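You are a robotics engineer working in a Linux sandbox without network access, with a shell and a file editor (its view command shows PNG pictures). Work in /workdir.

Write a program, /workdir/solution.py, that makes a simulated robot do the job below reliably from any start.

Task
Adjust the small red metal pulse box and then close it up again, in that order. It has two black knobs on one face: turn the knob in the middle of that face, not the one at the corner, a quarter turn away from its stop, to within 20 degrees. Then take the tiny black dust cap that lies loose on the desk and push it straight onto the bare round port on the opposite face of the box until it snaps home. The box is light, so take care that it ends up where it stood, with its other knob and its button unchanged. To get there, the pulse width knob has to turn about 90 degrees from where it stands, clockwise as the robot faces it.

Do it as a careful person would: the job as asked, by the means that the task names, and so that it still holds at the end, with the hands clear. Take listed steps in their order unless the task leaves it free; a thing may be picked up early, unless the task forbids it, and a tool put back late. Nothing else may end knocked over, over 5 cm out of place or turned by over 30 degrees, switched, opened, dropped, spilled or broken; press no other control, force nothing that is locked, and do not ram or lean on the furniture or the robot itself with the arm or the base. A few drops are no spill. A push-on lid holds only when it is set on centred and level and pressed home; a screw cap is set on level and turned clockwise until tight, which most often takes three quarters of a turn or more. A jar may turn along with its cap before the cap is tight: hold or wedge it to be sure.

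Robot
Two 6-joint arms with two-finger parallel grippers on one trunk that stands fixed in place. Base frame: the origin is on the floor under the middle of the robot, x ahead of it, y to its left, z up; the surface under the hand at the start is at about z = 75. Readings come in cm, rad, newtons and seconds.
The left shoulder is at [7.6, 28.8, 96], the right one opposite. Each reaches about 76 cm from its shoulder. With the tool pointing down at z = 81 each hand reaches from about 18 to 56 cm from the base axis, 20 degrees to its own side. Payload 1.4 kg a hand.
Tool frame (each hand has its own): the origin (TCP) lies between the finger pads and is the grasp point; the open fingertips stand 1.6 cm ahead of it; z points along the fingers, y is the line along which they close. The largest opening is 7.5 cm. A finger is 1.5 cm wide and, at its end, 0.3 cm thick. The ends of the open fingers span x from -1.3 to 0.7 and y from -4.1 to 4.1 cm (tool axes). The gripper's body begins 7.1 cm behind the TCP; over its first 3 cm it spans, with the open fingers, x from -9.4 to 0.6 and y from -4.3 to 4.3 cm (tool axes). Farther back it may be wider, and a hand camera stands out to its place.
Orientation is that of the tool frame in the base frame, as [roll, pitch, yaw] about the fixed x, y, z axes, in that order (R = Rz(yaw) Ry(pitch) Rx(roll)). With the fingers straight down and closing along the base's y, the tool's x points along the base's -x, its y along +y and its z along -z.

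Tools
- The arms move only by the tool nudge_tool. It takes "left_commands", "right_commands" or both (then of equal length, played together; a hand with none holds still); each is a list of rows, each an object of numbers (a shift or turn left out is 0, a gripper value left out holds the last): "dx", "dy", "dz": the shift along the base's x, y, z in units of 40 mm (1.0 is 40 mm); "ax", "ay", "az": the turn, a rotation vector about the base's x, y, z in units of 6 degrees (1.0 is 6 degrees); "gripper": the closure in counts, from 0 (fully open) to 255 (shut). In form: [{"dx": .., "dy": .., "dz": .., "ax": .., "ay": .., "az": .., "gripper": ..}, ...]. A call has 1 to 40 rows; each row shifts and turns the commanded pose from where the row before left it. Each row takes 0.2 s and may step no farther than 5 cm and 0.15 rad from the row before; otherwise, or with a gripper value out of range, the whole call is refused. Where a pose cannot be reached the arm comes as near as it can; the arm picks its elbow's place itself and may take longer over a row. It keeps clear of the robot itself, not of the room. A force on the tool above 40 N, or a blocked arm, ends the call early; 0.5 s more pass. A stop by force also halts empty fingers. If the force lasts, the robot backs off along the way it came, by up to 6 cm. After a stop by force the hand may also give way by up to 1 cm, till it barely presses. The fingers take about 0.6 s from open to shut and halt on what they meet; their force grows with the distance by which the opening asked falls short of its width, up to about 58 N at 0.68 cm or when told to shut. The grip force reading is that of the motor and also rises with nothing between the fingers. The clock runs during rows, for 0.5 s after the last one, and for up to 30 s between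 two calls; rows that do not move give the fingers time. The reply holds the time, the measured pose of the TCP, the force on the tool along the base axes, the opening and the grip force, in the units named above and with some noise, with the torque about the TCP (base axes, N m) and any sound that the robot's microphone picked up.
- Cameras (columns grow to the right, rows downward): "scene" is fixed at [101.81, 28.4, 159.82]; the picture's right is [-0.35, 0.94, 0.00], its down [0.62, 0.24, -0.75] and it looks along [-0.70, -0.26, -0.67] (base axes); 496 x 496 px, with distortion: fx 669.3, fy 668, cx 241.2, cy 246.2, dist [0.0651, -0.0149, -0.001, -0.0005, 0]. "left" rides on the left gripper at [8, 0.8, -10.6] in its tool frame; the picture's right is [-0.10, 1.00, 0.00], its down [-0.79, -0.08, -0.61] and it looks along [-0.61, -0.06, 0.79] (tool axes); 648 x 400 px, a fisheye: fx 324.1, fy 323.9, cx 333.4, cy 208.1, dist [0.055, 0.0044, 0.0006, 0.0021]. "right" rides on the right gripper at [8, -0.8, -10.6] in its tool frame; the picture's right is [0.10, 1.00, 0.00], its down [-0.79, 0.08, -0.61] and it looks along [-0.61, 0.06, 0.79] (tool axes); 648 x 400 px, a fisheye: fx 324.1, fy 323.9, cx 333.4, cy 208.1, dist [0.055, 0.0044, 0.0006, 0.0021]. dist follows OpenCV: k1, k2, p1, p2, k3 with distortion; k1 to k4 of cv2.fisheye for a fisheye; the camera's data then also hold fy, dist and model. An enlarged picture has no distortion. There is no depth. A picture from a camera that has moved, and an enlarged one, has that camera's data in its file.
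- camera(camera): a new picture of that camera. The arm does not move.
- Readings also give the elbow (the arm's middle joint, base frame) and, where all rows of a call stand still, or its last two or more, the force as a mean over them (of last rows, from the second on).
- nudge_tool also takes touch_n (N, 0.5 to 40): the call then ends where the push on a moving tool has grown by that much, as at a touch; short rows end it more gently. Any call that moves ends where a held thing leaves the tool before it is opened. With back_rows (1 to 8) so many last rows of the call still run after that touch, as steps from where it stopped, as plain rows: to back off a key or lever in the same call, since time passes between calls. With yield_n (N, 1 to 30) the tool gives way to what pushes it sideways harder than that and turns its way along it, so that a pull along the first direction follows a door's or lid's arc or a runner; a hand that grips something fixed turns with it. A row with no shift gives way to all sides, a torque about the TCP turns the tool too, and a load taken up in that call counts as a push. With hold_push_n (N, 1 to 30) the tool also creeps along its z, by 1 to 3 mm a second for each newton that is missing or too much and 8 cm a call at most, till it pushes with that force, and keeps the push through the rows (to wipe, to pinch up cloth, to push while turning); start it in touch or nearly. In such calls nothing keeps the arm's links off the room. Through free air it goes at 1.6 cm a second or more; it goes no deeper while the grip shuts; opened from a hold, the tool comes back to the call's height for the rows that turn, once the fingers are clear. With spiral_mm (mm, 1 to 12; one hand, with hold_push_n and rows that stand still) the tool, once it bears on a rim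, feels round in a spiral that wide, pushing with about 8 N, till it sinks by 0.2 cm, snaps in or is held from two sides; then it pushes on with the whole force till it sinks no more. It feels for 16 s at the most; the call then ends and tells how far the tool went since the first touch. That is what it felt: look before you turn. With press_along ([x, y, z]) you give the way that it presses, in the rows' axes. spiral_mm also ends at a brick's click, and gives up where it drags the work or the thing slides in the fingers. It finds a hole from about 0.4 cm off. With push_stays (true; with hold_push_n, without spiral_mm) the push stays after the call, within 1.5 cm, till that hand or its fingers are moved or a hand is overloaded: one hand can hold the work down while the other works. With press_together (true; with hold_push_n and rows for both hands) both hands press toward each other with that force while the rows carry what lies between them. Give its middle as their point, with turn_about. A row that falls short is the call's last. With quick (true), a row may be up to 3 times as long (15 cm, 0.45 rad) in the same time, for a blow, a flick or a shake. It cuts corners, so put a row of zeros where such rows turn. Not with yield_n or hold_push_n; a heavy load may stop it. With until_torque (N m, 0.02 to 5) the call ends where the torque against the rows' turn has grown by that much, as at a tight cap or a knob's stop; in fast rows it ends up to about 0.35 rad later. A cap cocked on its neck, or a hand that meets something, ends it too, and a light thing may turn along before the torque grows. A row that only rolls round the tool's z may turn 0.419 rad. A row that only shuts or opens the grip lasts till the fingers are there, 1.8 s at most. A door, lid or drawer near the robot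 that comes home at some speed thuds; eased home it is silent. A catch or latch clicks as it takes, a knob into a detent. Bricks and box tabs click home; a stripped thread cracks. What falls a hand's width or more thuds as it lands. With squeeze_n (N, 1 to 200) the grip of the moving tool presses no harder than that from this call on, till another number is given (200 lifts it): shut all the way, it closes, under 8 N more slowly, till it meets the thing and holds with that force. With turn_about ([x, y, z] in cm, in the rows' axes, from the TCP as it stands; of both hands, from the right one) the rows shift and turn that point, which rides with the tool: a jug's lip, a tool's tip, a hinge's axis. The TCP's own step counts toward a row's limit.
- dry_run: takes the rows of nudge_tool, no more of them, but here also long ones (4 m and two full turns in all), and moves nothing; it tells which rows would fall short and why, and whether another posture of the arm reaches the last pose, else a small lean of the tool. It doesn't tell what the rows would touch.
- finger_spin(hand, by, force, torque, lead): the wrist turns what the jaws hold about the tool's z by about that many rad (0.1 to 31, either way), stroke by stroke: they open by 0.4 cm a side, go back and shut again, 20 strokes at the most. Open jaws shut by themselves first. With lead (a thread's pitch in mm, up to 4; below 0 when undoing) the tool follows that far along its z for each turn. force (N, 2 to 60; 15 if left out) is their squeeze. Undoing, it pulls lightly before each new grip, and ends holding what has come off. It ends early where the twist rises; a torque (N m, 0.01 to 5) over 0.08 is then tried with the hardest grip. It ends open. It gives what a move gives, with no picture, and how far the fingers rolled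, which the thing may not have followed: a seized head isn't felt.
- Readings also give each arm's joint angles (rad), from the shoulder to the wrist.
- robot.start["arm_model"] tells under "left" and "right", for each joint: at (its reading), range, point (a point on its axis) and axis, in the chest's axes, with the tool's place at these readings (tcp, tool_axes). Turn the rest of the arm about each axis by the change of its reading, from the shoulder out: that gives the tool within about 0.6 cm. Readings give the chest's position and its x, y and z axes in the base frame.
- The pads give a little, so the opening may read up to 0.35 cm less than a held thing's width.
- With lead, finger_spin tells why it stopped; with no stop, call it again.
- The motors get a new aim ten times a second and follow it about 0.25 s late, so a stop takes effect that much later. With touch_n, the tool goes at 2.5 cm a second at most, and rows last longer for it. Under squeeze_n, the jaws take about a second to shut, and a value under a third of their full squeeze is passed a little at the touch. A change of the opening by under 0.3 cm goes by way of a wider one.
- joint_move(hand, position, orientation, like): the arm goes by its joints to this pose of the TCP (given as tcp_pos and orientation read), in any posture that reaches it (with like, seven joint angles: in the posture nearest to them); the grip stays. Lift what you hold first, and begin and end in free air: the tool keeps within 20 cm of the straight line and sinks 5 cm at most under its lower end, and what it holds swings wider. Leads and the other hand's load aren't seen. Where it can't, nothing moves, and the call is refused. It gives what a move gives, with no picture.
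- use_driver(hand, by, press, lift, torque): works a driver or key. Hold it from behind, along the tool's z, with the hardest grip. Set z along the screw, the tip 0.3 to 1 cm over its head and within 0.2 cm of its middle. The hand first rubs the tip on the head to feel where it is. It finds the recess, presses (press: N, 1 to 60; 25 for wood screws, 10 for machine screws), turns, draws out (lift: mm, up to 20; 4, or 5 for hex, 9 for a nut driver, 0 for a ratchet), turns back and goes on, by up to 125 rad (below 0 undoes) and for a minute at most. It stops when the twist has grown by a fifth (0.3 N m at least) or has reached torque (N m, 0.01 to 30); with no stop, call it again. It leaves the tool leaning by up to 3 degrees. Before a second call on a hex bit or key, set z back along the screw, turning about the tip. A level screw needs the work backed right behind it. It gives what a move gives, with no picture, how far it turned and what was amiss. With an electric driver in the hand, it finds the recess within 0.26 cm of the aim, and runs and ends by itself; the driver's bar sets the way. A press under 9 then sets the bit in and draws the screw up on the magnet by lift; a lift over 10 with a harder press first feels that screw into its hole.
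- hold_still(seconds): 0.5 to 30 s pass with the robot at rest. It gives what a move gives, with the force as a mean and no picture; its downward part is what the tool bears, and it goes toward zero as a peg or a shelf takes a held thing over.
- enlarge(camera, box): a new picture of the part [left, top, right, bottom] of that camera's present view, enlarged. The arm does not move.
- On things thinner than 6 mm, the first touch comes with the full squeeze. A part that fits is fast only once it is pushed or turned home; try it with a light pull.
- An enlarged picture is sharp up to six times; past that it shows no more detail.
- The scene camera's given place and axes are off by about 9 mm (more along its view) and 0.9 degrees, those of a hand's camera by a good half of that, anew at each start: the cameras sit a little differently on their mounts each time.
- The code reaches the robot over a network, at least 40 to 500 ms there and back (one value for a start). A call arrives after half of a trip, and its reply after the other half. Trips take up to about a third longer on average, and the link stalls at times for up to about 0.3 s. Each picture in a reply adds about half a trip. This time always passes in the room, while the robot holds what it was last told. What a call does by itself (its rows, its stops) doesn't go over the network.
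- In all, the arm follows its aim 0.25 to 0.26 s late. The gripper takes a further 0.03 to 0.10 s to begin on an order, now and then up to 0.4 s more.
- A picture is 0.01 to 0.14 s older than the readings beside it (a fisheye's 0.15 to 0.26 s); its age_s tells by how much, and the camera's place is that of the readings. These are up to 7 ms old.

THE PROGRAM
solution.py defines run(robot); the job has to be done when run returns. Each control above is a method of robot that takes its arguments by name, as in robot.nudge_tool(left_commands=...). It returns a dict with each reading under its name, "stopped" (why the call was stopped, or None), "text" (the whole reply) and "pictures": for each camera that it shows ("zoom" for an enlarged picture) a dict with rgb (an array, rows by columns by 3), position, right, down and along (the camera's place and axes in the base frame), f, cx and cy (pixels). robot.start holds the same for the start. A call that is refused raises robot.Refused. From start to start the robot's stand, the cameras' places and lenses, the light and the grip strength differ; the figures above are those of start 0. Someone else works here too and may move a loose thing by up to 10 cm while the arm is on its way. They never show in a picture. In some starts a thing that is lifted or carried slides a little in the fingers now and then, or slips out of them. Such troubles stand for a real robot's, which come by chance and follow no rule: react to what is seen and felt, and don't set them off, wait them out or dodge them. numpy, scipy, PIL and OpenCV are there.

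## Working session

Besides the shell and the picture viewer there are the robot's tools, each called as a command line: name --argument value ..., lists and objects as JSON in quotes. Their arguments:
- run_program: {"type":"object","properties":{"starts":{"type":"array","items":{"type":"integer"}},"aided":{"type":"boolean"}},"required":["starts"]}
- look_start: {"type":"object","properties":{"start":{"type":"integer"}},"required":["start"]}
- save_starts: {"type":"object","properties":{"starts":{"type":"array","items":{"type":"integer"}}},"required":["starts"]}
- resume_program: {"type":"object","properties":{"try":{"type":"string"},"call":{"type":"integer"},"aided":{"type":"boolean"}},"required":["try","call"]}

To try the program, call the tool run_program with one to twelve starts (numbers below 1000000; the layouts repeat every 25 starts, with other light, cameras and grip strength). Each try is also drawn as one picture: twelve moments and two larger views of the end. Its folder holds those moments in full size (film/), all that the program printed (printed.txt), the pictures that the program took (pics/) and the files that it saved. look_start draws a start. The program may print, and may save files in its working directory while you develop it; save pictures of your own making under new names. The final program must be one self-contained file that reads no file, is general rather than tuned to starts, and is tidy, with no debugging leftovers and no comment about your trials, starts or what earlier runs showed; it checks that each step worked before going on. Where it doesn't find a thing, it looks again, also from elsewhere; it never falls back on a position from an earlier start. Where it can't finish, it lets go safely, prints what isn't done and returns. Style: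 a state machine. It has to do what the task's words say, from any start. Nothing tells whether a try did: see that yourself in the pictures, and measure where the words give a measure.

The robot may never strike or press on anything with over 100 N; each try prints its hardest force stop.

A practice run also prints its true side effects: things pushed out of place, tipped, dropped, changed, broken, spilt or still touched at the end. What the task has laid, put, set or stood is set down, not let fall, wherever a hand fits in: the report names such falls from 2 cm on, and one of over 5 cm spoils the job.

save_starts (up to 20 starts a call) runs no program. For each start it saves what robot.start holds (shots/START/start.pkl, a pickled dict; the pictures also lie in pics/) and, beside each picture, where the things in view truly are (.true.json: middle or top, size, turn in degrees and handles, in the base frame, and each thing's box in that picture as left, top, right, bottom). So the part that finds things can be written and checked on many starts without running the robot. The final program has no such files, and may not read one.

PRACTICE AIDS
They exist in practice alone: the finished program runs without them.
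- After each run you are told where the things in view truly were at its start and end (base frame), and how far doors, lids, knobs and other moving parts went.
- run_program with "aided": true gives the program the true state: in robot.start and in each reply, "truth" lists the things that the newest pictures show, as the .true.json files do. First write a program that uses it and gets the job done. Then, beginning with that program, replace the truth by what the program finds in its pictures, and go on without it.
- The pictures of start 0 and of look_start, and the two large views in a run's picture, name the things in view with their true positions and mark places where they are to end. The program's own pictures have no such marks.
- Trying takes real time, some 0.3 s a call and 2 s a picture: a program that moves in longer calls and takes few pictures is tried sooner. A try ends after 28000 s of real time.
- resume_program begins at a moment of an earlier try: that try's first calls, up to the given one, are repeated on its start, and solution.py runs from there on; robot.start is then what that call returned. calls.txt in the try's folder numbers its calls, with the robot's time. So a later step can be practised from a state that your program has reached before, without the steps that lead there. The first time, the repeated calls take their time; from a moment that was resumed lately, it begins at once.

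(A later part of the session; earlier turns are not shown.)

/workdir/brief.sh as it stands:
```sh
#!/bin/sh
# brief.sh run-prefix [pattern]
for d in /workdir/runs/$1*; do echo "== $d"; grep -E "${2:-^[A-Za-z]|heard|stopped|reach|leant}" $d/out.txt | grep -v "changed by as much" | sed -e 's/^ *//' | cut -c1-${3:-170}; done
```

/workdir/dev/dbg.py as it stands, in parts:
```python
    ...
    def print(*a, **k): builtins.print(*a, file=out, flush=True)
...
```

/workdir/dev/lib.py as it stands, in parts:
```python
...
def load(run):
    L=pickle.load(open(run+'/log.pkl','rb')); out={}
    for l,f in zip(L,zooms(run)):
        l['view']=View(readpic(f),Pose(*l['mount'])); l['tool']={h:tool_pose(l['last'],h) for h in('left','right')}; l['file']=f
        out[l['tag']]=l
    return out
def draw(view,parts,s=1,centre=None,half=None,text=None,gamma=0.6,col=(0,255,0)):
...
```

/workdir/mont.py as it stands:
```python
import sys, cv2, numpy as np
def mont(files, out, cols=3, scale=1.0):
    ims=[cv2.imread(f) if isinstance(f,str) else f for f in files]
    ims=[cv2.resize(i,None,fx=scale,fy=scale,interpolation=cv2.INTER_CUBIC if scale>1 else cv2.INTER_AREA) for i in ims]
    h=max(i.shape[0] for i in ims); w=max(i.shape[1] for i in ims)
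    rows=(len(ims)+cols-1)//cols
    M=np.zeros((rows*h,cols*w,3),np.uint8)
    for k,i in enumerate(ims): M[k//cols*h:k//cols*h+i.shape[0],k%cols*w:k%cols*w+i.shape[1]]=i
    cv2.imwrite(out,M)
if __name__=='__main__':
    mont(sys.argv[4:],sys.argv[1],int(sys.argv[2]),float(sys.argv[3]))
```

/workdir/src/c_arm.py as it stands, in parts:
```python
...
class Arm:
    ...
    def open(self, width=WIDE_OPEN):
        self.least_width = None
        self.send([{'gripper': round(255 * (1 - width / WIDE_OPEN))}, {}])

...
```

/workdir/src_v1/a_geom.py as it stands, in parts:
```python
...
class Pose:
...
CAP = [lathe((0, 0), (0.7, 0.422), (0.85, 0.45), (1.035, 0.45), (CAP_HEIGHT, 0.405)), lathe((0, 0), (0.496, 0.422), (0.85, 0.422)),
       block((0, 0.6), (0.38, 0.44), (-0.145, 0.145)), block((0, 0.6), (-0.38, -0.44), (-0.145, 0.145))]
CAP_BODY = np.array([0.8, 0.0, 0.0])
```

```bash
cd /workdir && ./brief.sh 019_start11 "^port|heard|Setback|seated|^ *\.[0-9]+ t[0-9]+ l" 130 | sed -n '/^port/,$p' | awk '{ if ($1=="port") print; else if (NR%1==0) print "      " $0 }' | cut -c1-130 | head -150
```

```text
port 0.96 [ 0.32 -0.01] [39.04 -8.94 80.45]
      .101 t215 l n2 [39.17 -3.09 82.92] F[-3.5, 0.8, -0.9] w0.76 g32.4 q[  34   31  129  -24   45 -107]   
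port 0.49 [-0.2   0.13] [39.03 -8.92 80.44]
      .103 t218 l n3 [38.93 -3.25 82.9 ] F[1.9, 0.8, 0.0] w0.76 g32.1 q[  34   31  129  -24   44 -105]   
port 0.47 [0.03 0.1 ] [39.03 -8.93 80.46]
      .105 t220 l n2 [39.   -3.25 82.64] F[-0.1, 1.3, -0.5] w0.76 g32.6 q[  34   31  129  -24   44 -103]   
port 0.29 [ 0.01 -0.14] [39.03 -8.93 80.46]
      .107 t223 l n2 [39.15 -3.28 82.73] F[-0.8, 0.1, 2.3] w0.76 g32.0 q[  34   31  129  -25   45 -105]   
port 0.25 [-0.09 -0.01] [39.03 -8.93 80.47]
      .109 t226 l n2 [39.23 -3.38 82.78] F[-2.3, 2.0, 2.2] w0.76 g32.6 q[  34   31  128  -25   45 -104]   
port 0.22 [-0.14  0.12] [39.03 -8.94 80.47]
      .111 t229 l n2 [39.27 -3.39 82.75] F[-3.3, 1.5, 2.2] w0.76 g32.3 q[  34   32  128  -25   44 -103]   
port 0.21 [-0.04  0.09] [39.05 -8.99 80.46]
      .113 t231 l n2 [39.33 -3.54 82.65] F[-2.1, 1.9, 1.3] w0.76 g32.4 q[  34   32  128  -25   44 -101]   
port 0.2 [-0.07  0.05] [39.09 -9.06 80.44]
      .115 t234 l n2 [39.48 -3.65 82.59] F[-4.1, 2.7, 3.3] w0.76 g32.0 q[  34   32  127  -26   44 -100]   
port 0.19 [-0.06  0.04] [39.16 -9.18 80.42]
      .117 t237 l n2 [39.56 -3.85 82.52] F[-3.6, 2.8, 3.7] w0.76 g32.3 q[ 34  33 127 -26  44 -99]   
port 0.17 [-0.06  0.03] [39.24 -9.32 80.36]
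      .119 t239 l n2 [39.64 -3.86 82.47] F[-4.9, 3.0, 2.0] w0.76 g32.2 q[ 34  33 127 -26  43 -98]   
port 0.18 [-0.08 -0.  ] [39.27 -9.39 80.33]
      .121 t242 l n2 [39.62 -3.91 82.42] F[-3.4, 3.9, 2.9] w0.76 g32.1 q[ 34  33 126 -26  43 -98]   
port 0.16 [-0.05 -0.03] [39.29 -9.44 80.32]
      .123 t245 l n2 [39.68 -4.   82.37] F[-4.0, 3.0, 2.5] w0.76 g32.7 q[ 34  33 126 -26  43 -97]   
port 0.17 [-0.08 -0.04] [39.3  -9.51 80.32]
      .125 t248 l n2 [39.75 -4.1  82.31] F[-3.4, 4.6, 3.0] w0.76 g32.3 q[ 34  34 126 -26  43 -97]   
port 0.15 [-0.1  -0.06] [39.35 -9.61 80.29]
      .127 t250 l n2 [39.8  -4.12 82.21] F[-2.9, 2.1, 2.5] w0.76 g31.7 q[ 34  34 126 -26  43 -97]   
port -0.19 [-0.12 -0.11] [39.26 -9.48 80.32]
      .129 t253 l n2 [39.81 -4.15 82.2 ] F[-2.2, 1.9, 1.9] w0.76 g32.0 q[ 34  34 125 -26  42 -98]   
port -0.36 [-0.18 -0.08] [39.18 -9.38 80.39]
      .131 t256 l n2 [39.81 -4.2  82.18] F[-1.0, 1.1, 1.8] w0.76 g31.9 q[ 34  35 125 -26  42 -98]   
port -0.42 [-0.18 -0.07] [39.15 -9.35 80.41]
      .133 t258 l n2 [39.75 -4.21 82.16] F[-0.5, 1.6, 0.9] w0.76 g32.1 q[ 34  35 126 -26  42 -98]   
port -0.44 [-0.15 -0.08] [39.08 -9.35 80.41]
      .135 t261 l n2 [39.64 -4.24 82.17] F[-3.9, 2.0, 1.7] w0.76 g32.1 q[ 34  35 125 -26  41 -99]   
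port -0.44 [-0.13 -0.07] [39.01 -9.36 80.41]
      .137 t264 l n2 [39.62 -4.27 82.19] F[-0.6, 1.0, 0.3] w0.76 g32.2 q[ 34  35 125 -26  41 -99]   
port -0.45 [-0.13 -0.07] [38.97 -9.37 80.42]
      .139 t266 l n2 [39.56 -4.31 82.18] F[-1.2, 2.6, 0.8] w0.76 g32.6 q[ 34  35 125 -26  41 -99]   
port -0.46 [-0.12 -0.07] [38.88 -9.4  80.39]
      .141 t269 l n2 [39.48 -4.37 82.19] F[-1.5, 1.8, 1.2] w0.76 g31.8 q[ 34  35 125 -25  41 -99]   
port -0.44 [-0.13 -0.06] [38.8  -9.43 80.44]
      .143 t272 l n2 [39.48 -4.38 82.19] F[-1.5, 2.6, 0.2] w0.76 g33.0 q[ 34  35 125 -25  41 -99]   
port -0.44 [-0.13 -0.06] [38.8  -9.43 80.44]
      .145 t274 l n2 [39.4  -4.38 82.2 ] F[0.0, 0.9, 0.4] w0.76 g32.1 q[  34   35  125  -25   40 -100]   
port -0.45 [-0.11 -0.06] [38.73 -9.46 80.45]
      .147 t277 l n2 [39.36 -4.38 82.21] F[0.5, 1.3, 0.4] w0.76 g32.3 q[ 34  35 125 -26  40 -99]   
port -0.44 [-0.11 -0.06] [38.69 -9.47 80.45]
      .149 t280 l n2 [39.28 -4.41 82.22] F[-0.9, 2.3, 0.1] w0.76 g32.3 q[  34   35  125  -25   40 -100]   
port -0.44 [-0.11 -0.05] [38.62 -9.51 80.45]
      .151 t282 l n2 [39.35 -4.6  82.06] F[-1.6, 3.6, 3.0] w0.76 g33.0 q[  34   36  125  -26   39 -100]   
port -0.57 [-0.11 -0.06] [38.59 -9.59 80.42]
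      .153 t285 l n2 [39.29 -4.69 82.04] F[-1.1, 3.1, 2.1] w0.76 g32.6 q[  34   36  124  -26   38 -101]   
port -0.61 [-0.1  -0.06] [38.53 -9.65 80.42]
      .155 t288 l n2 [39.39 -4.84 81.96] F[-3.1, 3.3, 3.1] w0.76 g32.9 q[  33   37  124  -26   37 -101]   
port -0.61 [-0.12 -0.06] [38.57 -9.83 80.35]
      .157 t291 l n2 [39.35 -4.88 81.96] F[-1.5, 4.2, 1.6] w0.76 g32.3 q[  33   37  124  -26   37 -101]   
port -0.62 [-0.1  -0.06] [38.53 -9.86 80.35]
      .159 t293 l n2 [39.3  -4.93 81.95] F[-2.6, 4.0, 1.4] w0.76 g32.9 q[  33   37  124  -26   37 -102]   
port -0.61 [-0.11 -0.06] [38.48 -9.89 80.35]
      .161 t296 l n2 [39.24 -4.96 81.95] F[2.3, 3.4, 0.4] w0.76 g32.6 q[  33   37  123  -25   36 -102]   
port -0.59 [-0.12 -0.06] [38.43 -9.92 80.35]
      .163 t298 l n2 [39.22 -4.97 81.94] F[0.9, 2.9, 1.8] w0.76 g32.4 q[  33   37  123  -25   36 -102]   
port -0.61 [-0.1  -0.06] [38.38 -9.96 80.36]
      .165 t301 l n2 [39.31 -5.19 81.81] F[-2.5, 4.9, 2.8] w0.76 g32.5 q[  33   38  123  -27   36 -102]   
port -0.62 [-0.11 -0.06] [ 38.47 -10.13  80.29]
      .167 t303 l n2 [39.3  -5.2  81.82] F[-1.6, 3.7, 2.8] w0.76 g32.1 q[  33   38  123  -26   36 -102]   
port -0.6 [-0.12 -0.06] [ 38.47 -10.14  80.29]
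      .169 t306 l n2 [39.27 -5.31 81.77] F[-1.7, 5.2, 2.8] w0.76 g32.6 q[  33   38  123  -26   35 -102]   
port -0.62 [-0.1  -0.06] [ 38.37 -10.26  80.29]
      .171 t309 l n2 [39.36 -5.53 81.69] F[-2.5, 5.3, 4.1] w0.76 g32.4 q[  33   39  122  -25   34 -103]   
port -0.61 [-0.11 -0.06] [ 38.42 -10.48  80.27]
      .173 t312 l n2 [39.34 -5.56 81.68] F[0.2, 5.1, 3.0] w0.76 g32.9 q[  33   39  122  -26   33 -103]   
port -0.62 [-0.1  -0.06] [ 38.39 -10.52  80.26]
      .175 t314 l n2 [39.24 -5.62 81.67] F[2.5, 2.0, -0.3] w0.76 g32.7 q[  33   40  121  -26   33 -103]   
port -0.61 [-0.1  -0.05] [ 38.29 -10.57  80.23]
      .177 t317 l n2 [39.32 -5.79 81.57] F[-1.4, 5.4, 3.4] w0.76 g32.5 q[  33   40  121  -26   32 -103]   
port -0.62 [-0.1  -0.06] [ 38.31 -10.75  80.19]
      .179 t320 l n2 [39.35 -6.   81.48] F[-2.1, 6.1, 3.0] w0.76 g32.4 q[  33   41  120  -27   31 -104]   
      .181 t323 l n6 [38.89 -5.05 81.93] F[4.7, -0.9, -3.7] w0.76 g32.2 q[  32   39  123  -27   31 -105]   
      .183 t326 l n4 [37.04 -4.54 83.44] F[0.5, -1.9, -3.2] w0.76 g32.4 q[  35   31  126  -18   37 -104]   
      .185 t329 l n4 [38.12 -3.33 83.79] F[-0.6, -1.4, -2.8] w0.76 g33.0 q[  34   29  125  -12   41 -108]   
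      .187 t332 l n2 [38.7  -2.48 83.58] F[-1.2, -0.5, -1.9] w0.76 g32.3 q[  33   29  125  -11   42 -109]   
port 1.17 [-0.21  0.06] [38.56 -8.87 80.51]
      .189 t335 l n3 [38.65 -2.74 83.12] F[-2.9, 2.9, 1.8] w0.76 g32.1 q[  33   30  124  -11   41 -108]   
port 0.78 [-0.16 -0.26] [38.57 -8.86 80.52]
      .191 t338 l n2 [38.69 -2.97 83.32] F[2.3, 0.0, 0.1] w0.76 g32.8 q[  33   30  124  -11   41 -109]   
port 0.73 [-0.16  0.03] [38.59 -8.86 80.54]
      .193 t340 l n2 [38.65 -3.23 83.04] F[0.2, -0.3, 0.2] w0.76 g32.0 q[  33   31  124  -12   40 -108]   
port 0.38 [ 0.09 -0.09] [38.6  -8.84 80.54]
      .195 t343 l n2 [38.77 -3.3  83.03] F[-2.2, 1.4, 0.9] w0.76 g33.0 q[  33   31  124  -12   41 -109]   
port 0.29 [ 0.04 -0.05] [38.61 -8.84 80.55]
      .197 t346 l n2 [38.89 -3.41 82.93] F[-3.4, 2.0, 0.9] w0.76 g32.1 q[  33   31  123  -12   41 -110]   
port 0.13 [-0.01 -0.02] [38.63 -8.83 80.55]
      .199 t349 l n2 [38.97 -3.46 82.84] F[-2.3, 1.5, 1.4] w0.76 g32.6 q[  33   32  123  -12   41 -110]   
port -0.08 [ 0.05 -0.09] [38.7  -8.84 80.56]
      .201 t352 l n2 [39.1  -3.6  82.98] F[1.0, 0.3, 2.2] w0.76 g31.9 q[  33   32  123  -12   41 -111]   
port -0.12 [0.06 0.15] [38.77 -8.8  80.59]
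      .203 t354 l n2 [39.1  -3.54 82.77] F[-1.6, 1.6, 0.9] w0.76 g32.4 q[  33   32  123  -12   41 -110]   
port -0.19 [ 0.06 -0.08] [38.79 -8.8  80.6 ]
      .205 t357 l n2 [39.3  -3.68 82.73] F[-6.4, 2.9, 2.8] w0.76 g32.7 q[  33   32  122  -12   41 -111]   
port -0.38 [0.1 0. ] [38.87 -8.79 80.6 ]
      .207 t360 l n2 [39.39 -3.78 82.61] F[-2.9, 2.0, 1.5] w0.76 g32.3 q[  33   33  122  -13   41 -112]   
port -0.43 [ 0.09 -0.02] [38.95 -8.84 80.57]
      .209 t362 l n2 [39.61 -3.94 82.46] F[-4.2, 2.4, 2.6] w0.76 g32.3 q[  33   33  122  -13   41 -112]   
port -0.59 [ 0.05 -0.02] [39.08 -8.91 80.51]
      .211 t365 l n2 [39.81 -4.04 82.43] F[-3.5, 2.4, 2.0] w0.76 g32.9 q[  33   34  122  -14   42 -112]   
port -0.59 [ 0.04 -0.03] [39.22 -9.02 80.49]
      .213 t368 l n2 [39.97 -4.13 82.36] F[-5.0, 3.4, 3.8] w0.76 g32.4 q[  33   34  121  -14   42 -112]   
port -0.6 [ 0.04 -0.03] [39.37 -9.09 80.46]
      .215 t371 l n2 [40.15 -4.21 82.29] F[-5.6, 4.2, 3.7] w0.76 g32.2 q[  33   34  121  -14   42 -113]   
port -0.59 [ 0.03 -0.05] [39.47 -9.21 80.44]
      .217 t374 l n2 [40.25 -4.27 82.25] F[-4.1, 2.8, 4.1] w0.76 g32.1 q[  33   35  121  -14   42 -113]   
port -0.6 [ 0.04 -0.07] [39.53 -9.3  80.4 ]
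      .219 t376 l n2 [40.34 -4.42 82.18] F[-5.7, 3.7, 1.6] w0.76 g32.4 q[  33   35  120  -14   42 -115]   
port -0.59 [ 0.02 -0.08] [39.65 -9.43 80.4 ]
      .221 t379 l n2 [40.53 -4.56 82.16] F[-6.3, 3.6, 3.2] w0.76 g32.0 q[  33   36  120  -13   42 -116]   
port -0.6 [ 0.02 -0.07] [39.78 -9.54 80.38]
      .223 t382 l n2 [40.63 -4.66 82.13] F[-5.2, 3.4, 4.0] w0.76 g32.7 q[  33   36  120  -14   42 -117]   
port -0.61 [ 0.03 -0.06] [39.86 -9.65 80.35]
      .225 t385 l n2 [40.67 -4.76 82.08] F[-6.1, 3.7, 3.5] w0.76 g32.4 q[  34   36  119  -14   42 -117]   
port -0.6 [ 0.02 -0.06] [39.94 -9.74 80.33]
      .227 t388 l n2 [40.72 -4.93 82.08] F[-3.1, 4.7, 3.1] w0.76 g32.3 q[  34   36  119  -15   42 -117]   
port -0.62 [ 0.03 -0.05] [40.06 -9.83 80.31]
      .229 t390 l n2 [40.83 -5.02 82.01] F[-4.0, 3.3, 3.8] w0.76 g32.4 q[  34   37  119  -15   42 -117]   
port -0.62 [ 0.02 -0.06] [40.14 -9.94 80.28]
      .231 t393 l n2 [40.84 -5.09 81.96] F[-4.5, 5.1, 4.2] w0.76 g32.8 q[  34   37  119  -16   42 -117]   
port -0.62 [ 0.03 -0.06] [40.17 -9.99 80.27]
      .233 t396 l n2 [40.97 -5.19 81.93] F[-3.6, 5.1, 2.7] w0.76 g32.3 q[  34   37  119  -16   42 -117]   
port -0.62 [ 0.02 -0.06] [ 40.26 -10.1   80.25]
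      .235 t398 l n2 [41.03 -5.33 81.82] F[-7.1, 7.3, 5.0] w0.76 g33.0 q[  34   38  119  -17   42 -117]   
port -0.63 [ 0.03 -0.07] [ 40.32 -10.24  80.24]
      .237 t401 l n2 [41.05 -5.4  81.79] F[-4.9, 5.8, 3.9] w0.76 g32.5 q[  34   38  119  -17   42 -117]   
port -0.62 [ 0.02 -0.07] [ 40.33 -10.31  80.18]
      .239 t404 l n2 [41.13 -5.61 81.74] F[-3.1, 5.5, 4.1] w0.76 g31.9 q[  34   38  119  -19   42 -117]   heard: snap
      seated [-0.61  0.04 -0.07]
      .241 t407 l n2 [41.31 -5.61 81.6 ] F[-1.9, 4.2, 3.3] w1.96 g0.0 q[  34   38  119  -18   43 -117]  [190] 
      Setback: the left arm cannot reach [40.8 -4.8 82.2].
      Setback: the left arm cannot reach [41.3 -5.1 81.9].
      Setback: the left arm cannot reach [41.3 -5.1 81.9].
      Setback: the left arm cannot reach [41.3 -5.1 81.9].
      Setback: the left arm cannot reach [41.3 -5.1 81.9].
      Setback: the left arm cannot reach [41.3 -5.1 81.9].
      Setback: the left arm cannot reach [41.3 -5.1 81.9].
      Setback: the left arm cannot reach [41.3 -5.1 81.9].
      Setback: the left arm cannot reach [41.3 -5.1 81.9].
      Setback: the left arm cannot reach [41.3 -5.1 81.9].
      Setback: the left arm cannot reach [41.3 -5.1 81.9].
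      Setback: the left arm cannot reach [41.3 -5.1 81.9].
```

```bash
cd /workdir && ./brief.sh 019_start7 "^port|heard|Setback|seated" 60 | awk '{printf "%s | ", $0; if (NR%3==0) print ""}' | sed -e 's/port //g'
```

```text
== /workdir/runs/019_start7 | Setback: the box slid down in the fingers. | Setback: the right hand lost what it held. | 
1.12 [-0.16  0.22] [ 38.59 -12.7   80.46] | 0.67 [-0.04  0.24] [ 38.6  -12.7   80.46] | 0.26 [-0.05  0.31] [ 38.59 -12.7   80.45] | 
0.33 [0.1  0.03] [ 38.59 -12.7   80.45] | 0.05 [-0.17  0.26] [ 38.59 -12.7   80.44] | 0.1 [0.09 0.1 ] [ 38.59 -12.71  80.44] | 
-0.13 [ 0.03 -0.04] [ 38.59 -12.71  80.44] | -0.32 [-0.23  0.42] [ 38.59 -12.71  80.43] | 1.2 [0.05 0.02] [ 38.59 -12.71  80.43] | 
0.81 [-0.11 -0.01] [ 38.59 -12.71  80.43] | 0.42 [0.04 0.4 ] [ 38.59 -12.72  80.42] | 0.32 [-0.02  0.02] [ 38.59 -12.72  80.42] | 
0.22 [-0.14  0.5 ] [ 38.59 -12.72  80.42] | 0.25 [ 0.   -0.06] [ 38.59 -12.72  80.41] | -0.04 [-0.21  0.49] [ 38.59 -12.72  80.41] | 
1.14 [ 0.36 -0.08] [ 38.59 -12.72  80.41] | 0.87 [-0.22  0.05] [ 38.59 -12.72  80.4 ] | 0.44 [-0.01 -0.06] [ 38.59 -12.73  80.4 ] | 
0.15 [0.11 0.08] [ 38.59 -12.72  80.4 ] | 0.13 [0.06 0.21] [ 38.59 -12.72  80.4 ] | 0.18 [-0.02  0.1 ] [ 38.59 -12.73  80.4 ] | 
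0.08 [-0.1   0.09] [ 38.57 -12.73  80.41] | 0.09 [ 0.04 -0.18] [ 38.57 -12.73  80.41] | 0.08 [ 0.01 -0.04] [ 38.57 -12.73  80.41] | 
-0.08 [-0.09  0.24] [ 38.57 -12.73  80.41] | -0.16 [-0.04  0.28] [ 38.57 -12.73  80.41] | 1.13 [0.16 0.03] [ 38.57 -12.73  80.4 ] | 
0.78 [-0.16 -0.07] [ 38.57 -12.73  80.4 ] | 0.43 [0.01 0.26] [ 38.57 -12.73  80.4 ] | 0.37 [0.09 0.12] [ 38.57 -12.73  80.39] | 
0.29 [-0.15  0.22] [ 38.57 -12.73  80.39] | 0.26 [-0.02  0.  ] [ 38.56 -12.73  80.39] | 0.1 [-0.08 -0.03] [ 38.56 -12.73  80.39] | 
0.19 [ 0.03 -0.04] [ 38.56 -12.73  80.39] | -0.0 [-0.04  0.07] [ 38.56 -12.73  80.38] | -0.02 [0.01 0.1 ] [ 38.57 -12.75  80.38] | 
-0.06 [ 0.06 -0.01] [ 38.56 -12.75  80.37] | -0.23 [0.04 0.11] [ 38.56 -12.75  80.37] | -0.35 [-0.06  0.18] [ 38.56 -12.75  80.37] | 
-0.41 [-0.07  0.14] [ 38.58 -12.76  80.36] | -0.41 [-0.03  0.11] [ 38.58 -12.76  80.36] | -0.46 [-0.04  0.09] [ 38.66 -12.87  80.32] | 
-0.45 [-0.06  0.09] [ 38.71 -12.92  80.3 ] | -0.46 [-0.06  0.09] [ 38.73 -13.    80.27] | -0.49 [-0.02  0.06] [ 38.76 -13.03  80.27] | 
-0.5 [-0.02  0.05] [ 38.84 -13.08  80.25] | -0.52 [-0.02  0.04] [ 38.9  -13.16  80.2 ] | -0.52 [-0.02  0.04] [ 38.94 -13.26  80.19] | 
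-0.52 [-0.03  0.03] [ 39.01 -13.32  80.15] | -0.53 [-0.03  0.03] [ 39.07 -13.37  80.13] | -0.53 [-0.03  0.02] [ 39.2  -13.44  80.09] | 
-0.54 [-0.03  0.02] [ 39.3  -13.58  80.06] | -0.54 [-0.03  0.02] [ 39.41 -13.73  80.01] | -0.54 [-0.04  0.02] [ 39.52 -13.84  79.97] | 
-0.54 [-0.03  0.01] [ 39.57 -13.99  79.94] | -0.55 [-0.04  0.01] [ 39.7 -14.1  79.9] | -0.56 [-0.03  0.  ] [ 39.78 -14.16  79.87] | 
-0.55 [-0.04  0.  ] [ 39.85 -14.32  79.84] | -0.56 [-0.04 -0.  ] [ 39.92 -14.35  79.81] | -0.56 [-0.04 -0.01] [ 40.   -14.51  79.78] | 
-0.57 [-0.03 -0.01] [ 40.11 -14.59  79.75] | -0.58 [-0.03 -0.01] [ 40.14 -14.62  79.74] | -0.58 [-0.04 -0.02] [ 40.22 -14.73  79.7 ] | 
-0.57 [-0.05 -0.02] [ 40.29 -14.81  79.66] | -0.58 [-0.04 -0.02] [ 40.37 -14.91  79.65] | -0.59 [-0.04 -0.03] [ 40.45 -15.03  79.63] | 
Setback: the cap did not snap home. | 1.13 [0.16 0.11] [ 38.36 -12.73  80.05] | 0.65 [ 0.   -0.24] [ 38.37 -12.74  80.04] | 
0.52 [-0.11  0.11] [ 38.38 -12.74  80.04] | 0.21 [ 0.06 -0.06] [ 38.39 -12.74  80.04] | 0.17 [-0.08 -0.12] [ 38.39 -12.74  80.04] | 
0.15 [-0.06  0.12] [ 38.4  -12.74  80.04] | 0.04 [-0.02  0.04] [ 38.4  -12.74  80.04] | -0.16 [-0.08  0.2 ] [ 38.41 -12.74  80.04] | 
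-0.27 [ 0.1  -0.09] [ 38.42 -12.74  80.03] | -0.29 [ 0.02 -0.02] [ 38.42 -12.74  80.04] | -0.4 [-0.11  0.28] [ 38.41 -12.77  80.04] | 
1.06 [ 0.01 -0.18] [ 38.41 -12.77  80.03] | 0.78 [-0.25 -0.28] [ 38.42 -12.77  80.03] | 0.79 [0.03 0.12] [ 38.42 -12.77  80.03] | 
0.42 [-0.08  0.15] [ 38.42 -12.77  80.03] | 0.32 [0.07 0.23] [ 38.43 -12.77  80.03] | 0.3 [-0.06 -0.09] [ 38.43 -12.77  80.03] | 
0.16 [-0.03  0.31] [ 38.43 -12.77  80.02] | 0.12 [-0.19  0.2 ] [ 38.43 -12.77  80.02] | 0.12 [ 0.02 -0.09] [ 38.43 -12.77  80.02] | 
0.1 [ 0.06 -0.01] [ 38.44 -12.77  80.02] | -0.02 [-0.16  0.29] [ 38.44 -12.77  80.02] | 1.11 [ 0.06 -0.14] [ 38.44 -12.76  80.01] | 
0.7 [-0.12 -0.24] [ 38.44 -12.76  80.01] | 0.66 [0.07 0.09] [ 38.44 -12.77  80.01] | 0.37 [-0.12  0.11] [ 38.44 -12.76  80.01] | 
0.31 [-0.04  0.19] [ 38.44 -12.76  80.01] | 0.3 [ 0.09 -0.  ] [ 38.44 -12.76  80.  ] | 0.19 [-0.04  0.12] [ 38.44 -12.76  80.  ] | 
0.13 [-0.08  0.05] [ 38.45 -12.76  80.  ] | 0.19 [-0.03 -0.01] [ 38.45 -12.76  80.  ] | 0.0 [0.18 0.14] [ 38.45 -12.76  80.  ] | 
-0.05 [0.01 0.1 ] [ 38.45 -12.78  79.99] | -0.1 [ 0.05 -0.06] [ 38.44 -12.77  79.98] | -0.11 [0.01 0.1 ] [ 38.45 -12.77  79.98] | 
-0.41 [-0.15  0.25] [ 38.45 -12.77  79.98] | 1.08 [ 0.18 -0.18] [ 38.45 -12.77  79.98] | 0.82 [-0.18  0.11] [ 38.45 -12.77  79.98] | 
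0.55 [ 0.06 -0.1 ] [ 38.44 -12.77  79.97] | 0.29 [-0.03 -0.08] [ 38.44 -12.77  79.97] | 0.08 [-0.12  0.13] [ 38.44 -12.77  79.97] | 
0.01 [-0.04  0.06] [ 38.44 -12.77  79.97] | -0.0 [-0.01  0.12] [ 38.44 -12.77  79.97] | -0.02 [ 0.07 -0.03] [ 38.44 -12.77  79.97] | 
-0.05 [ 0.05 -0.05] [ 38.44 -12.77  79.96] | -0.26 [-0.05  0.08] [ 38.46 -12.76  79.96] | -0.46 [-0.04  0.07] [ 38.48 -12.77  79.95] | 
-0.56 [-0.02  0.02] [ 38.56 -12.84  79.93] | -0.69 [-0.01  0.03] [ 38.58 -12.83  79.93] | .386 t529 l n2 [38.99 -8.07 82.36] F[-4.9, 4.7, 4.8] w0.75 g | 
seated [-0.78  0.05  0.01] | 
```

```bash
cd /workdir && for s in 7 11 10 13; do echo "=== $s"; grep -A3 -E "look [0-9]+ left .*see_held_cap" runs/019_start$s/out.txt | grep -E "look|^ *cap" | cut -c1-220; done; grep -B2 -A6 "heard: snap" runs/019_start11/out.txt | cut -c1-250
```

```text
=== 7
   look 81 left run/take_cap/see_held_cap  widt=89.8 cap[52.2, 4.8, 77.3] y-180.0 t1 box[38.2, -13.0, 76.1] y0.0 t0 rate=0.0
     cap <[0.22 0.   2.17] [-55.9  87.1  79.5]> 0.85
   look 83 right take_box/see_standing_box/see_box  widt=89.8 cap[52.2, 4.8, 77.3] y-179.0 t1 box[38.2, -13.0, 76.1] y0.0 t0 rate=0.0
   look 113 left run/push_cap/see_held_cap  widt=89.8 box[38.3, -12.9, 80.1] y107.0 t39 cap[38.0, -7.3, 83.5] y34.0 t53 rate=0.0
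     cap <[0.23 0.01 2.14] [-55.2  87.9  78.3]> 0.87
   look 115 left line_up/see_presented_box/see_box  widt=89.8 box[38.3, -12.9, 80.1] y107.0 t39 cap[38.8, -8.4, 82.9] y34.0 t53 rate=0.0
   look 131 left run/push_cap/see_held_cap  widt=89.8 box[38.3, -12.9, 80.1] y106.0 t39 cap[39.0, -8.9, 83.0] y45.0 t50 rate=0.0
     cap <[ 0.2  -0.    2.17] [-55.   86.5  77.4]> 0.68
   look 133 left line_up/see_presented_box/see_box  widt=89.8 box[38.3, -12.9, 80.1] y106.0 t39 cap[38.6, -8.3, 82.8] y36.0 t53 rate=0.0
   look 147 left run/push_cap/see_held_cap  widt=89.8 box[38.3, -13.0, 80.0] y106.0 t39 cap[39.1, -8.9, 83.1] y43.0 t51 rate=0.0
     cap <[ 0.18 -0.02  2.21] [-54.9  86.4  78.1]> 0.62
   look 149 left line_up/see_presented_box/see_box  widt=89.8 box[38.3, -13.0, 80.0] y106.0 t39 cap[38.3, -8.4, 82.8] y36.0 t53 rate=0.0
   look 171 left run/push_cap/see_held_cap  widt=89.8 box[38.3, -13.0, 80.0] y106.0 t39 cap[38.8, -8.6, 82.7] y40.0 t52 rate=0.0
     cap <[ 0.19 -0.02  2.19] [-54.7  85.6  78.5]> 0.76
   look 173 left line_up/see_presented_box/see_box  widt=89.8 box[38.3, -13.0, 80.0] y106.0 t39 cap[38.5, -8.5, 82.8] y36.0 t54 rate=0.0
   look 281 left run/push_cap/see_held_cap  widt=89.8 box[38.0, -12.7, 80.1] y107.0 t37 cap[38.0, -6.9, 83.2] y38.0 t56 rate=0.0
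     cap <[0.17 0.01 2.19] [-52.9  89.   71.9]> 0.79
   look 283 left line_up/see_presented_box/see_box  widt=89.8 box[38.0, -12.7, 80.1] y107.0 t37 cap[38.3, -8.1, 82.8] y38.0 t55 rate=0.0
   look 305 left run/push_cap/see_held_cap  widt=89.8 box[38.1, -12.8, 80.1] y107.0 t37 cap[38.8, -8.6, 83.0] y39.0 t55 rate=0.0
     cap <[0.17 0.   2.21] [-53.   88.6  71.9]> 0.79
   look 307 left line_up/see_presented_box/see_box  widt=89.8 box[38.1, -12.8, 80.1] y107.0 t37 cap[38.4, -8.1, 82.5] y39.0 t55 rate=0.0
   look 329 left run/push_cap/see_held_cap  widt=89.8 box[38.2, -12.8, 80.1] y107.0 t37 cap[38.8, -8.5, 83.0] y42.0 t54 rate=0.0
     cap <[0.17 0.01 2.2 ] [-52.7  89.2  70.9]> 0.68
   look 331 left line_up/see_presented_box/see_box  widt=89.8 box[38.2, -12.8, 80.1] y107.0 t37 cap[38.4, -8.1, 82.6] y39.0 t54 rate=0.0
   look 359 left run/push_cap/see_held_cap  widt=89.8 box[38.2, -12.8, 80.0] y107.0 t37 cap[38.8, -8.4, 82.6] y45.0 t53 rate=0.0
     cap <[0.19 0.02 2.18] [-51.2  91.6  68.7]> 0.66
   look 361 left line_up/see_presented_box/see_box  widt=89.8 box[38.2, -12.8, 80.0] y107.0 t37 cap[38.3, -8.2, 82.5] y39.0 t54 rate=0.0
=== 11
   look 80 left run/take_cap/see_held_cap  widt=90.7 cap[52.0, 10.0, 76.6] y180.0 t1 box[38.6, -8.0, 76.1] y0.0 t0 rate=0.0
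     cap <[ 0.37 -0.08  2.12] [-66.6  73.3  99.7]> 0.18
   look 82 right take_box/see_standing_box/see_box  widt=90.7 cap[52.0, 10.0, 76.6] y180.0 t1 box[38.6, -8.0, 76.1] y0.0 t0 rate=0.0
   look 98 left run/push_cap/see_held_cap  widt=90.7 box[38.5, -8.1, 80.4] y120.0 t34 cap[37.1, -2.6, 83.7] y29.0 t57 rate=0.0
     cap <[ 0.41 -0.07  2.08] [-66.2  75.3 103.8]> 0.21
   look 100 left line_up/see_presented_box/see_box  widt=90.7 box[38.5, -8.1, 80.4] y120.0 t34 cap[37.8, -4.1, 83.1] y26.0 t56 rate=0.0
   look 182 left run/push_cap/see_held_cap  widt=90.7 box[37.4, -9.5, 80.2] y117.0 t33 cap[37.9, -6.2, 82.0] y18.0 t61 rate=0.0
     cap <[ 0.41 -0.04  2.09] [-66.5  79.7 104. ]> 0.27
   look 184 left line_up/see_presented_box/see_box  widt=90.7 box[38.0, -8.2, 80.4] y119.0 t35 cap[36.1, -5.8, 83.3] y20.0 t56 rate=0.0
=== 10
   look 96 left run/take_cap/see_held_cap  widt=90.3 cap[52.1, 4.9, 76.8] y180.0 t0 box[38.3, -13.0, 76.1] y-1.0 t0 rate=0.0
     cap <[0.38 0.04 2.16] [-54.9  87.4  79. ]> 0.17
   look 98 right take_box/see_standing_box/see_box  widt=90.3 cap[52.1, 4.9, 76.9] y180.0 t0 box[38.3, -13.0, 76.1] y-1.0 t0 rate=0.0
   look 114 left run/push_cap/see_held_cap  widt=90.3 box[38.5, -13.1, 80.0] y107.0 t35 cap[38.1, -7.1, 83.0] y31.0 t58 rate=0.0
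     cap <[0.39 0.04 2.15] [-53.6  88.3  78.2]> 0.25
   look 116 left line_up/see_presented_box/see_box  widt=90.3 box[38.5, -13.1, 80.0] y107.0 t35 cap[38.7, -8.1, 82.4] y31.0 t58 rate=0.0
=== 13
   look 75 left run/take_cap/see_held_cap  widt=89.9 cap[52.0, 4.9, 76.7] y-180.0 t0 box[38.4, -13.3, 76.1] y0.0 t0 rate=0.0
     cap <[0.32 0.02 2.13] [-55.1  87.1  77.9]> 0.14
   look 77 right take_box/see_standing_box/see_box  widt=89.9 cap[52.1, 4.9, 76.8] y-180.0 t0 box[38.4, -13.3, 76.1] y0.0 t0 rate=0.0
   look 93 left run/push_cap/see_held_cap  widt=89.9 box[38.3, -13.6, 80.0] y104.0 t34 cap[38.2, -7.2, 82.8] y32.0 t59 rate=0.0
     cap <[0.32 0.04 2.1 ] [-51.8  88.6  74.6]> 0.18
   look 95 left line_up/see_presented_box/see_box  widt=89.9 box[38.3, -13.6, 80.0] y104.0 t34 cap[38.6, -8.6, 82.3] y32.0 t60 rate=0.0
     box <[ 4.77 -2.21  0.08] [ 56.3 -89.7 -89.5]> 0.97
port -0.62 [ 0.02 -0.07] [ 40.33 -10.31  80.18]
      .239 t404 l n2 [41.13 -5.61 81.74] F[-3.1, 5.5, 4.1] w0.76 g31.9 q[  34   38  119  -19   42 -117]   heard: snap
   look 240 left let_go_of_cap/see_presented_box/see_box  widt=90.7 box[40.2, -9.9, 80.1] y119.0 t30 cap[40.4, -6.7, 81.8] y18.0 t59 rate=0.0
     box <[ 4.79 -2.17  0.07] [ 56.1 -89.5 -89.2]> 0.97
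seated [-0.61  0.04 -0.07]
      .241 t407 l n2 [41.31 -5.61 81.6 ] F[-1.9, 4.2, 3.3] w1.96 g0.0 q[  34   38  119  -18   43 -117]  [190] 
Setback: the left arm cannot reach [40.8 -4.8 82.2].
Setback: the left arm cannot reach [41.3 -5.1 81.9].
```

```bash
cd /workdir && python - <<'E'
import pickle
L=pickle.load(open('runs/019_start7/log.pkl','rb'))
l=[x for x in L if x['h']=='left'][-3]
for t in l['truth']:
    if 'pulse' in t['name']: print(t)
E
```

```text
{'name': 'pulse width knob', 'centre': [38.9, -15.1, 78.5], 'handles': [[38.9, -15.1, 78.4]], 'moves': 'turns', 'axis': [-0.24, 0.79, 0.57], 'pivot': [38.8, -14.6, 78.8], 'now': 89.8, 'shut_open': [0.0, 270.0]}
{'name': 'pulse box fibre port', 'centre': [39.1, -10.0, 81.3], 'size': [0.8, 0.8, 1.3], 'yaw': -155.0, 'tilt': 55, 'foot_top_z': [80.5, 82.0]}
{'name': 'red pulse box', 'centre': [38.3, -12.9, 80.0], 'size': [4.3, 5.3, 2.3], 'yaw': 107.0, 'tilt': 37, 'foot_top_z': [77.3, 82.6]}
{'name': 'pulse box dust cap', 'centre': [39.1, -9.6, 81.5], 'size': [0.9, 0.9, 1.1], 'yaw': 39.0, 'tilt': 54, 'foot_top_z': [80.7, 82.4]}
{'name': 'pulse rate knob', 'centre': [37.5, -15.7, 78.8], 'handles': [[37.5, -15.8, 78.8]], 'moves': 'turns', 'axis': [-0.24, 0.79, 0.57], 'pivot': [37.4, -15.3, 79.1], 'now': 0.0, 'shut_open': [0.0, 270.0]}
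```

```bash
cd /workdir && cat > dev/capv.py <<'E'
exec(open('/workdir/dev/lib.py').read())
ims=[]
for run in sorted(glob.glob('/workdir/runs/'+sys.argv[1]+'*')):
    L=load(run)
    tags=[t for t,l in L.items() if 'see_held_cap' in l['where']]
    for t in tags[:1]:
        prev=max(x for x in L if x<t)
        for tt in (prev,t):
            l=L[tt]; f=max([x for x in l['fits'] if x[0]=='cap'],key=lambda x:x[3]); b=Pose(f[1],f[2])
            ims.append(draw(l['view'],[b(x) for x in CAP],centre=b(CAP_BODY),half=150,text=f"{run.split('start')[1]} {tt} {f[3]:.2f}"))
            print(run[-8:],tt,b,round(f[3],2))
mont(ims,'/workdir/v/a.png',6,0.8)
E
python dev/capv.py 019
```

```text
9_start1 77 <[ 0.24 -0.02  2.31] [-57.8  83.7  81.3]> 0.96
9_start1 80 <[ 0.23 -0.    2.25] [-57.7  84.9  80.4]> 0.86
_start10 93 <[0.38 0.12 2.19] [-57.3  85.5  80.8]> 0.97
_start10 96 <[0.38 0.04 2.16] [-54.9  87.4  79. ]> 0.17
_start11 77 <[0.35 0.04 2.16] [-63.1  81.   89.2]> 0.96
_start11 80 <[ 0.37 -0.08  2.12] [-66.6  73.3  99.7]> 0.18
_start12 87 <[0.27 0.03 2.26] [-58.1  84.8  82.4]> 0.98
_start12 90 <[0.26 0.01 2.23] [-58.5  85.5  82.1]> 0.83
_start13 72 <[0.28 0.04 2.15] [-55.1  86.5  79.8]> 0.98
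_start13 75 <[0.32 0.02 2.13] [-55.1  87.1  77.9]> 0.14
_start14 68 <[ 0.19 -0.02  2.21] [-59.6  83.1  84.5]> 0.97
_start14 71 <[ 0.17 -0.01  2.18] [-59.8  81.8  85.9]> 0.75
9_start2 69 <[0.24 0.12 2.32] [-61.6  83.   83.5]> 0.99
9_start2 72 <[0.32 0.04 2.33] [-62.5  83.9  83.3]> 0.82
9_start3 88 <[0.28 0.07 2.22] [ 52.   87.  -76.3]> 0.99
9_start3 91 <[ 0.27 -0.    2.19] [ 51.9  88.7 -74.9]> 0.83
9_start5 71 <[0.2  0.01 2.22] [-61.   82.8  84.3]> 0.98
9_start5 74 <[0.22 0.06 2.18] [-60.2  84.6  81.3]> 0.18
9_start7 78 <[ 0.15 -0.03  2.16] [-56.1  85.8  80. ]> 0.98
9_start7 81 <[0.22 0.   2.17] [-55.9  87.1  79.5]> 0.85
9_start8 87 <[ 0.33 -0.    2.18] [-61.   82.6  85.4]> 0.99
9_start8 90 <[0.45 0.02 2.17] [-60.1  82.9  85. ]> 0.88
9_start9 71 <[0.33 0.06 2.23] [-60.2  84.   85.2]> 0.98
9_start9 74 <[ 0.31 -0.    2.22] [-60.2  82.2  87.3]> 0.75
```

View /workdir/v/a.png

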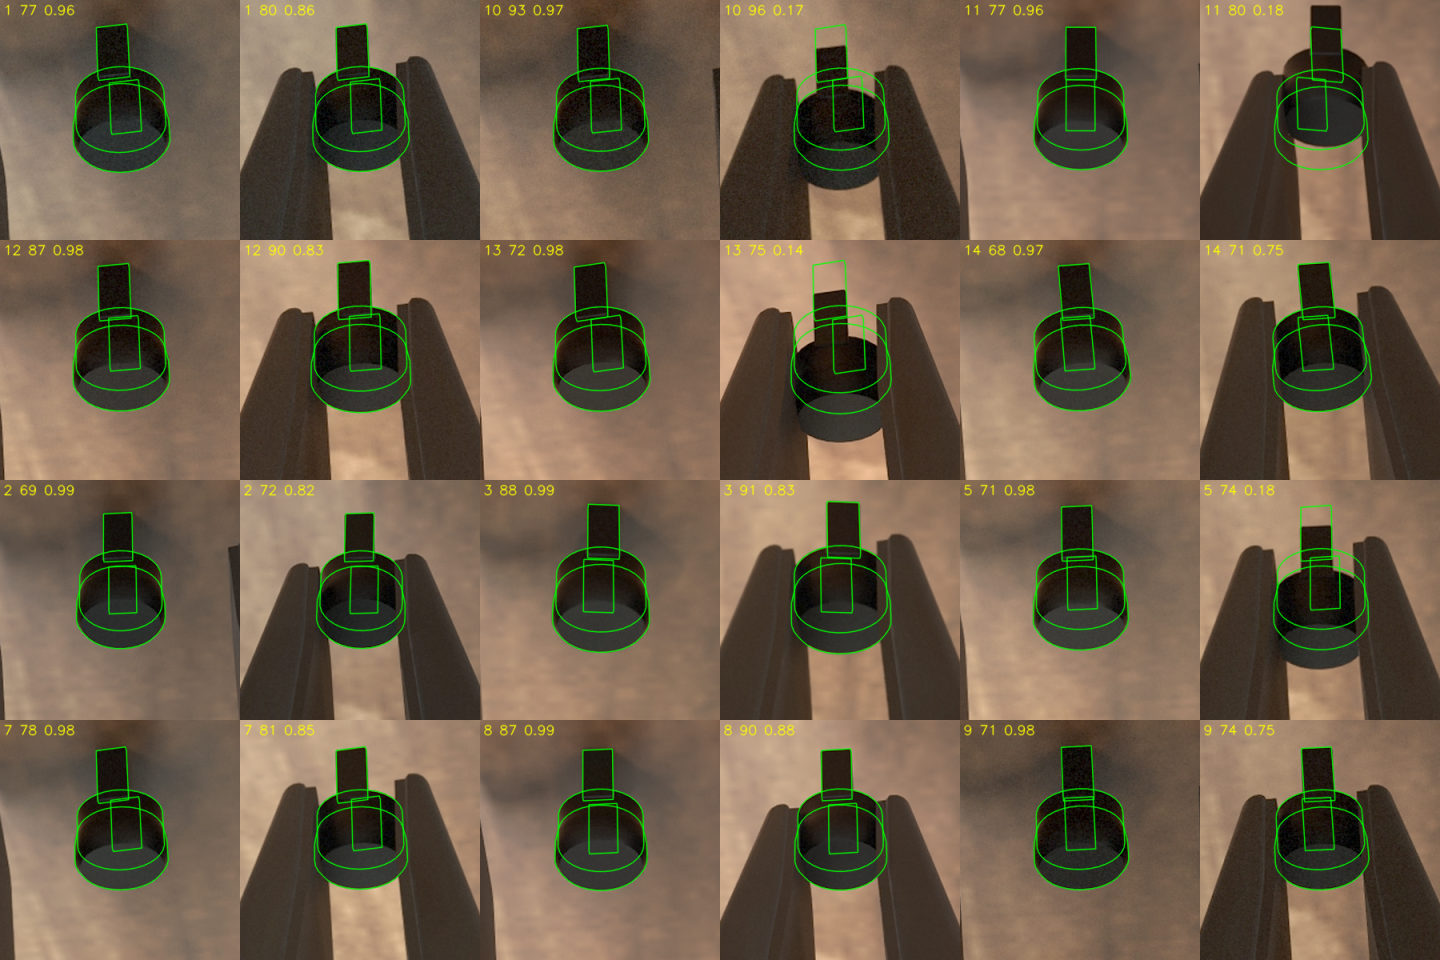

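```bash
cd /workdir && for s in 5 10 11 13 8 1; do echo "=== $s"; grep -B6 -m1 -E "look [0-9]+ left .*see_held_cap" runs/019_start$s/out.txt | cut -c1-170;  grep -m1 -E "look [0-9]+ left .*see_held_cap" runs/019_start$s/out.txt >/dev/null; done
```

```text
=== 5
     cap <[0.2  0.01 2.22] [-61.   82.8  84.3]> 0.98
     cap <[0.2  0.01 2.22] [-61.   82.8  84.3]> 0.98
     cap <[0.2  0.01 2.22] [-61.   82.8  84.3]> 0.98
cap miss -0.01 [-0.02 -0.    0.01]
      .72 t151 l n3 [51.61  9.98 76.95] F[-0.2, 0.2, 1.0] w0.76 g46.8 q[24 53 76 33 98 26] {'squeeze_n': 30} [255] 
      .73 t153 l n5 [51.55 10.   78.25] F[0.2, 0.9, -1.6] w0.76 g47.1 q[24 52 75 35 98 26]   
   look 74 left run/take_cap/see_held_cap  widt=90.7 cap[51.9, 10.0, 76.8] y180.0 t0 box[38.8, -8.1, 76.1] y-1.0 t0 rate=0.0
=== 10
     cap <[0.38 0.12 2.19] [-57.3  85.5  80.8]> 0.97
     cap <[0.38 0.12 2.19] [-57.3  85.5  80.8]> 0.97
     cap <[0.38 0.12 2.19] [-57.3  85.5  80.8]> 0.97
cap miss 0.03 [ 0.15  0.12 -0.06]
      .94 t184 l n3 [51.81  4.62 77.03] F[3.3, -1.3, 2.3] w0.75 g42.8 q[29 59 65 38 98 29] {'squeeze_n': 30} [255] 
      .95 t186 l n5 [51.85  4.59 78.35] F[-5.3, 3.4, -1.1] w0.75 g42.1 q[29 58 64 40 98 29]   
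   look 96 left run/take_cap/see_held_cap  widt=90.3 cap[52.1, 4.9, 76.8] y180.0 t0 box[38.3, -13.0, 76.1] y-1.0 t0 rate=0.0
=== 11
   look 77 left take_cap/track_cap/see_cap  widt=90.7 cap[52.0, 10.0, 75.5] y180.0 t0 box[38.6, -8.0, 76.1] y0.0 t0 rate=0.0
     cap <[0.35 0.04 2.16] [-63.1  80.9  89.2]> 0.96
     cap <[0.35 0.04 2.16] [-63.1  81.   89.2]> 0.96
cap miss -0.01 [ 0.12  0.03 -0.05]
      .78 t162 l n3 [52.4  10.61 77.03] F[1.4, 0.3, 0.8] w0.76 g32.2 q[ 24  57  67  40 100  25] {'squeeze_n': 30} [255] 
      .79 t164 l n5 [52.23 10.71 78.  ] F[1.5, -1.9, -2.2] w0.76 g32.9 q[ 24  56  66  42 100  25]   
   look 80 left run/take_cap/see_held_cap  widt=90.7 cap[52.0, 10.0, 76.6] y180.0 t1 box[38.6, -8.0, 76.1] y0.0 t0 rate=0.0
=== 13
      .71 t146 l n3 [51.42  4.05 77.61] F[-2.1, 1.5, 2.2] w2.39 g0.0 q[ 31  55  71  32 100  28]   
   look 72 left take_cap/track_cap/see_cap  widt=89.9 cap[52.0, 5.0, 75.5] y180.0 t0 box[38.4, -13.3, 76.1] y0.0 t0 rate=0.0
     cap <[0.28 0.04 2.15] [-55.1  86.5  79.8]> 0.98
cap miss -0.05 [ 0.07  0.05 -0.02]
      .73 t149 l n3 [51.36  4.01 77.38] F[-5.0, 3.5, 0.1] w0.78 g26.2 q[ 31  56  71  32 100  28] {'squeeze_n': 30} [255] 
      .74 t150 l n5 [51.48  4.   78.65] F[0.4, 0.5, -2.9] w0.78 g26.5 q[ 31  55  69  35 100  28]   
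   look 75 left run/take_cap/see_held_cap  widt=89.9 cap[52.0, 4.9, 76.7] y-180.0 t0 box[38.4, -13.3, 76.1] y0.0 t0 rate=0.0
=== 8
      .86 t164 l n2 [51.71  9.83 77.19] F[-2.4, 1.0, 0.6] w2.42 g0.0 q[ 25  53  76  32 100  26]   
   look 87 left take_cap/track_cap/see_cap  widt=90.4 cap[52.0, 10.0, 75.5] y180.0 t0 box[38.2, -8.1, 76.1] y0.0 t0 rate=0.0
     cap <[ 0.33 -0.    2.18] [-61.   82.6  85.4]> 0.99
cap miss 0.0 [ 0.11 -0.01 -0.04]
      .88 t167 l n3 [51.88  9.73 77.2 ] F[-2.2, 1.5, 1.5] w0.73 g45.0 q[ 25  53  76  32 100  26] {'squeeze_n': 30} [255] 
      .89 t168 l n5 [51.72  9.81 78.4 ] F[0.2, -0.2, -2.5] w0.73 g45.3 q[25 52 75 34 99 26]   
   look 90 left run/take_cap/see_held_cap  widt=90.4 cap[51.8, 9.9, 76.7] y180.0 t2 box[38.2, -8.1, 76.1] y0.0 t0 rate=0.0
=== 1
      .76 t133 l n2 [51.65  4.28 77.74] F[8.5, -5.7, -2.0] w2.39 g0.1 q[30 58 65 38 99 31]   
   look 77 left take_cap/track_cap/see_cap  widt=90.7 cap[52.0, 5.0, 75.5] y-180.0 t0 box[38.4, -13.1, 76.1] y0.0 t0 rate=0.0
     cap <[ 0.24 -0.02  2.31] [-57.8  83.7  81.3]> 0.96
cap miss 0.08 [-0.   -0.01  0.  ]
      .78 t135 l n3 [51.66  4.28 77.69] F[0.2, -0.4, -0.1] w0.78 g28.6 q[30 57 66 37 99 30] {'squeeze_n': 30} [255] 
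      .79 t137 l n5 [51.54  4.34 78.97] F[-0.3, 0.3, -2.3] w0.78 g29.4 q[30 56 65 40 99 30]   
   look 80 left run/take_cap/see_held_cap  widt=90.7 cap[51.9, 5.1, 76.9] y-180.0 t0 box[38.4, -13.1, 76.1] y0.0 t0 rate=0.0
```

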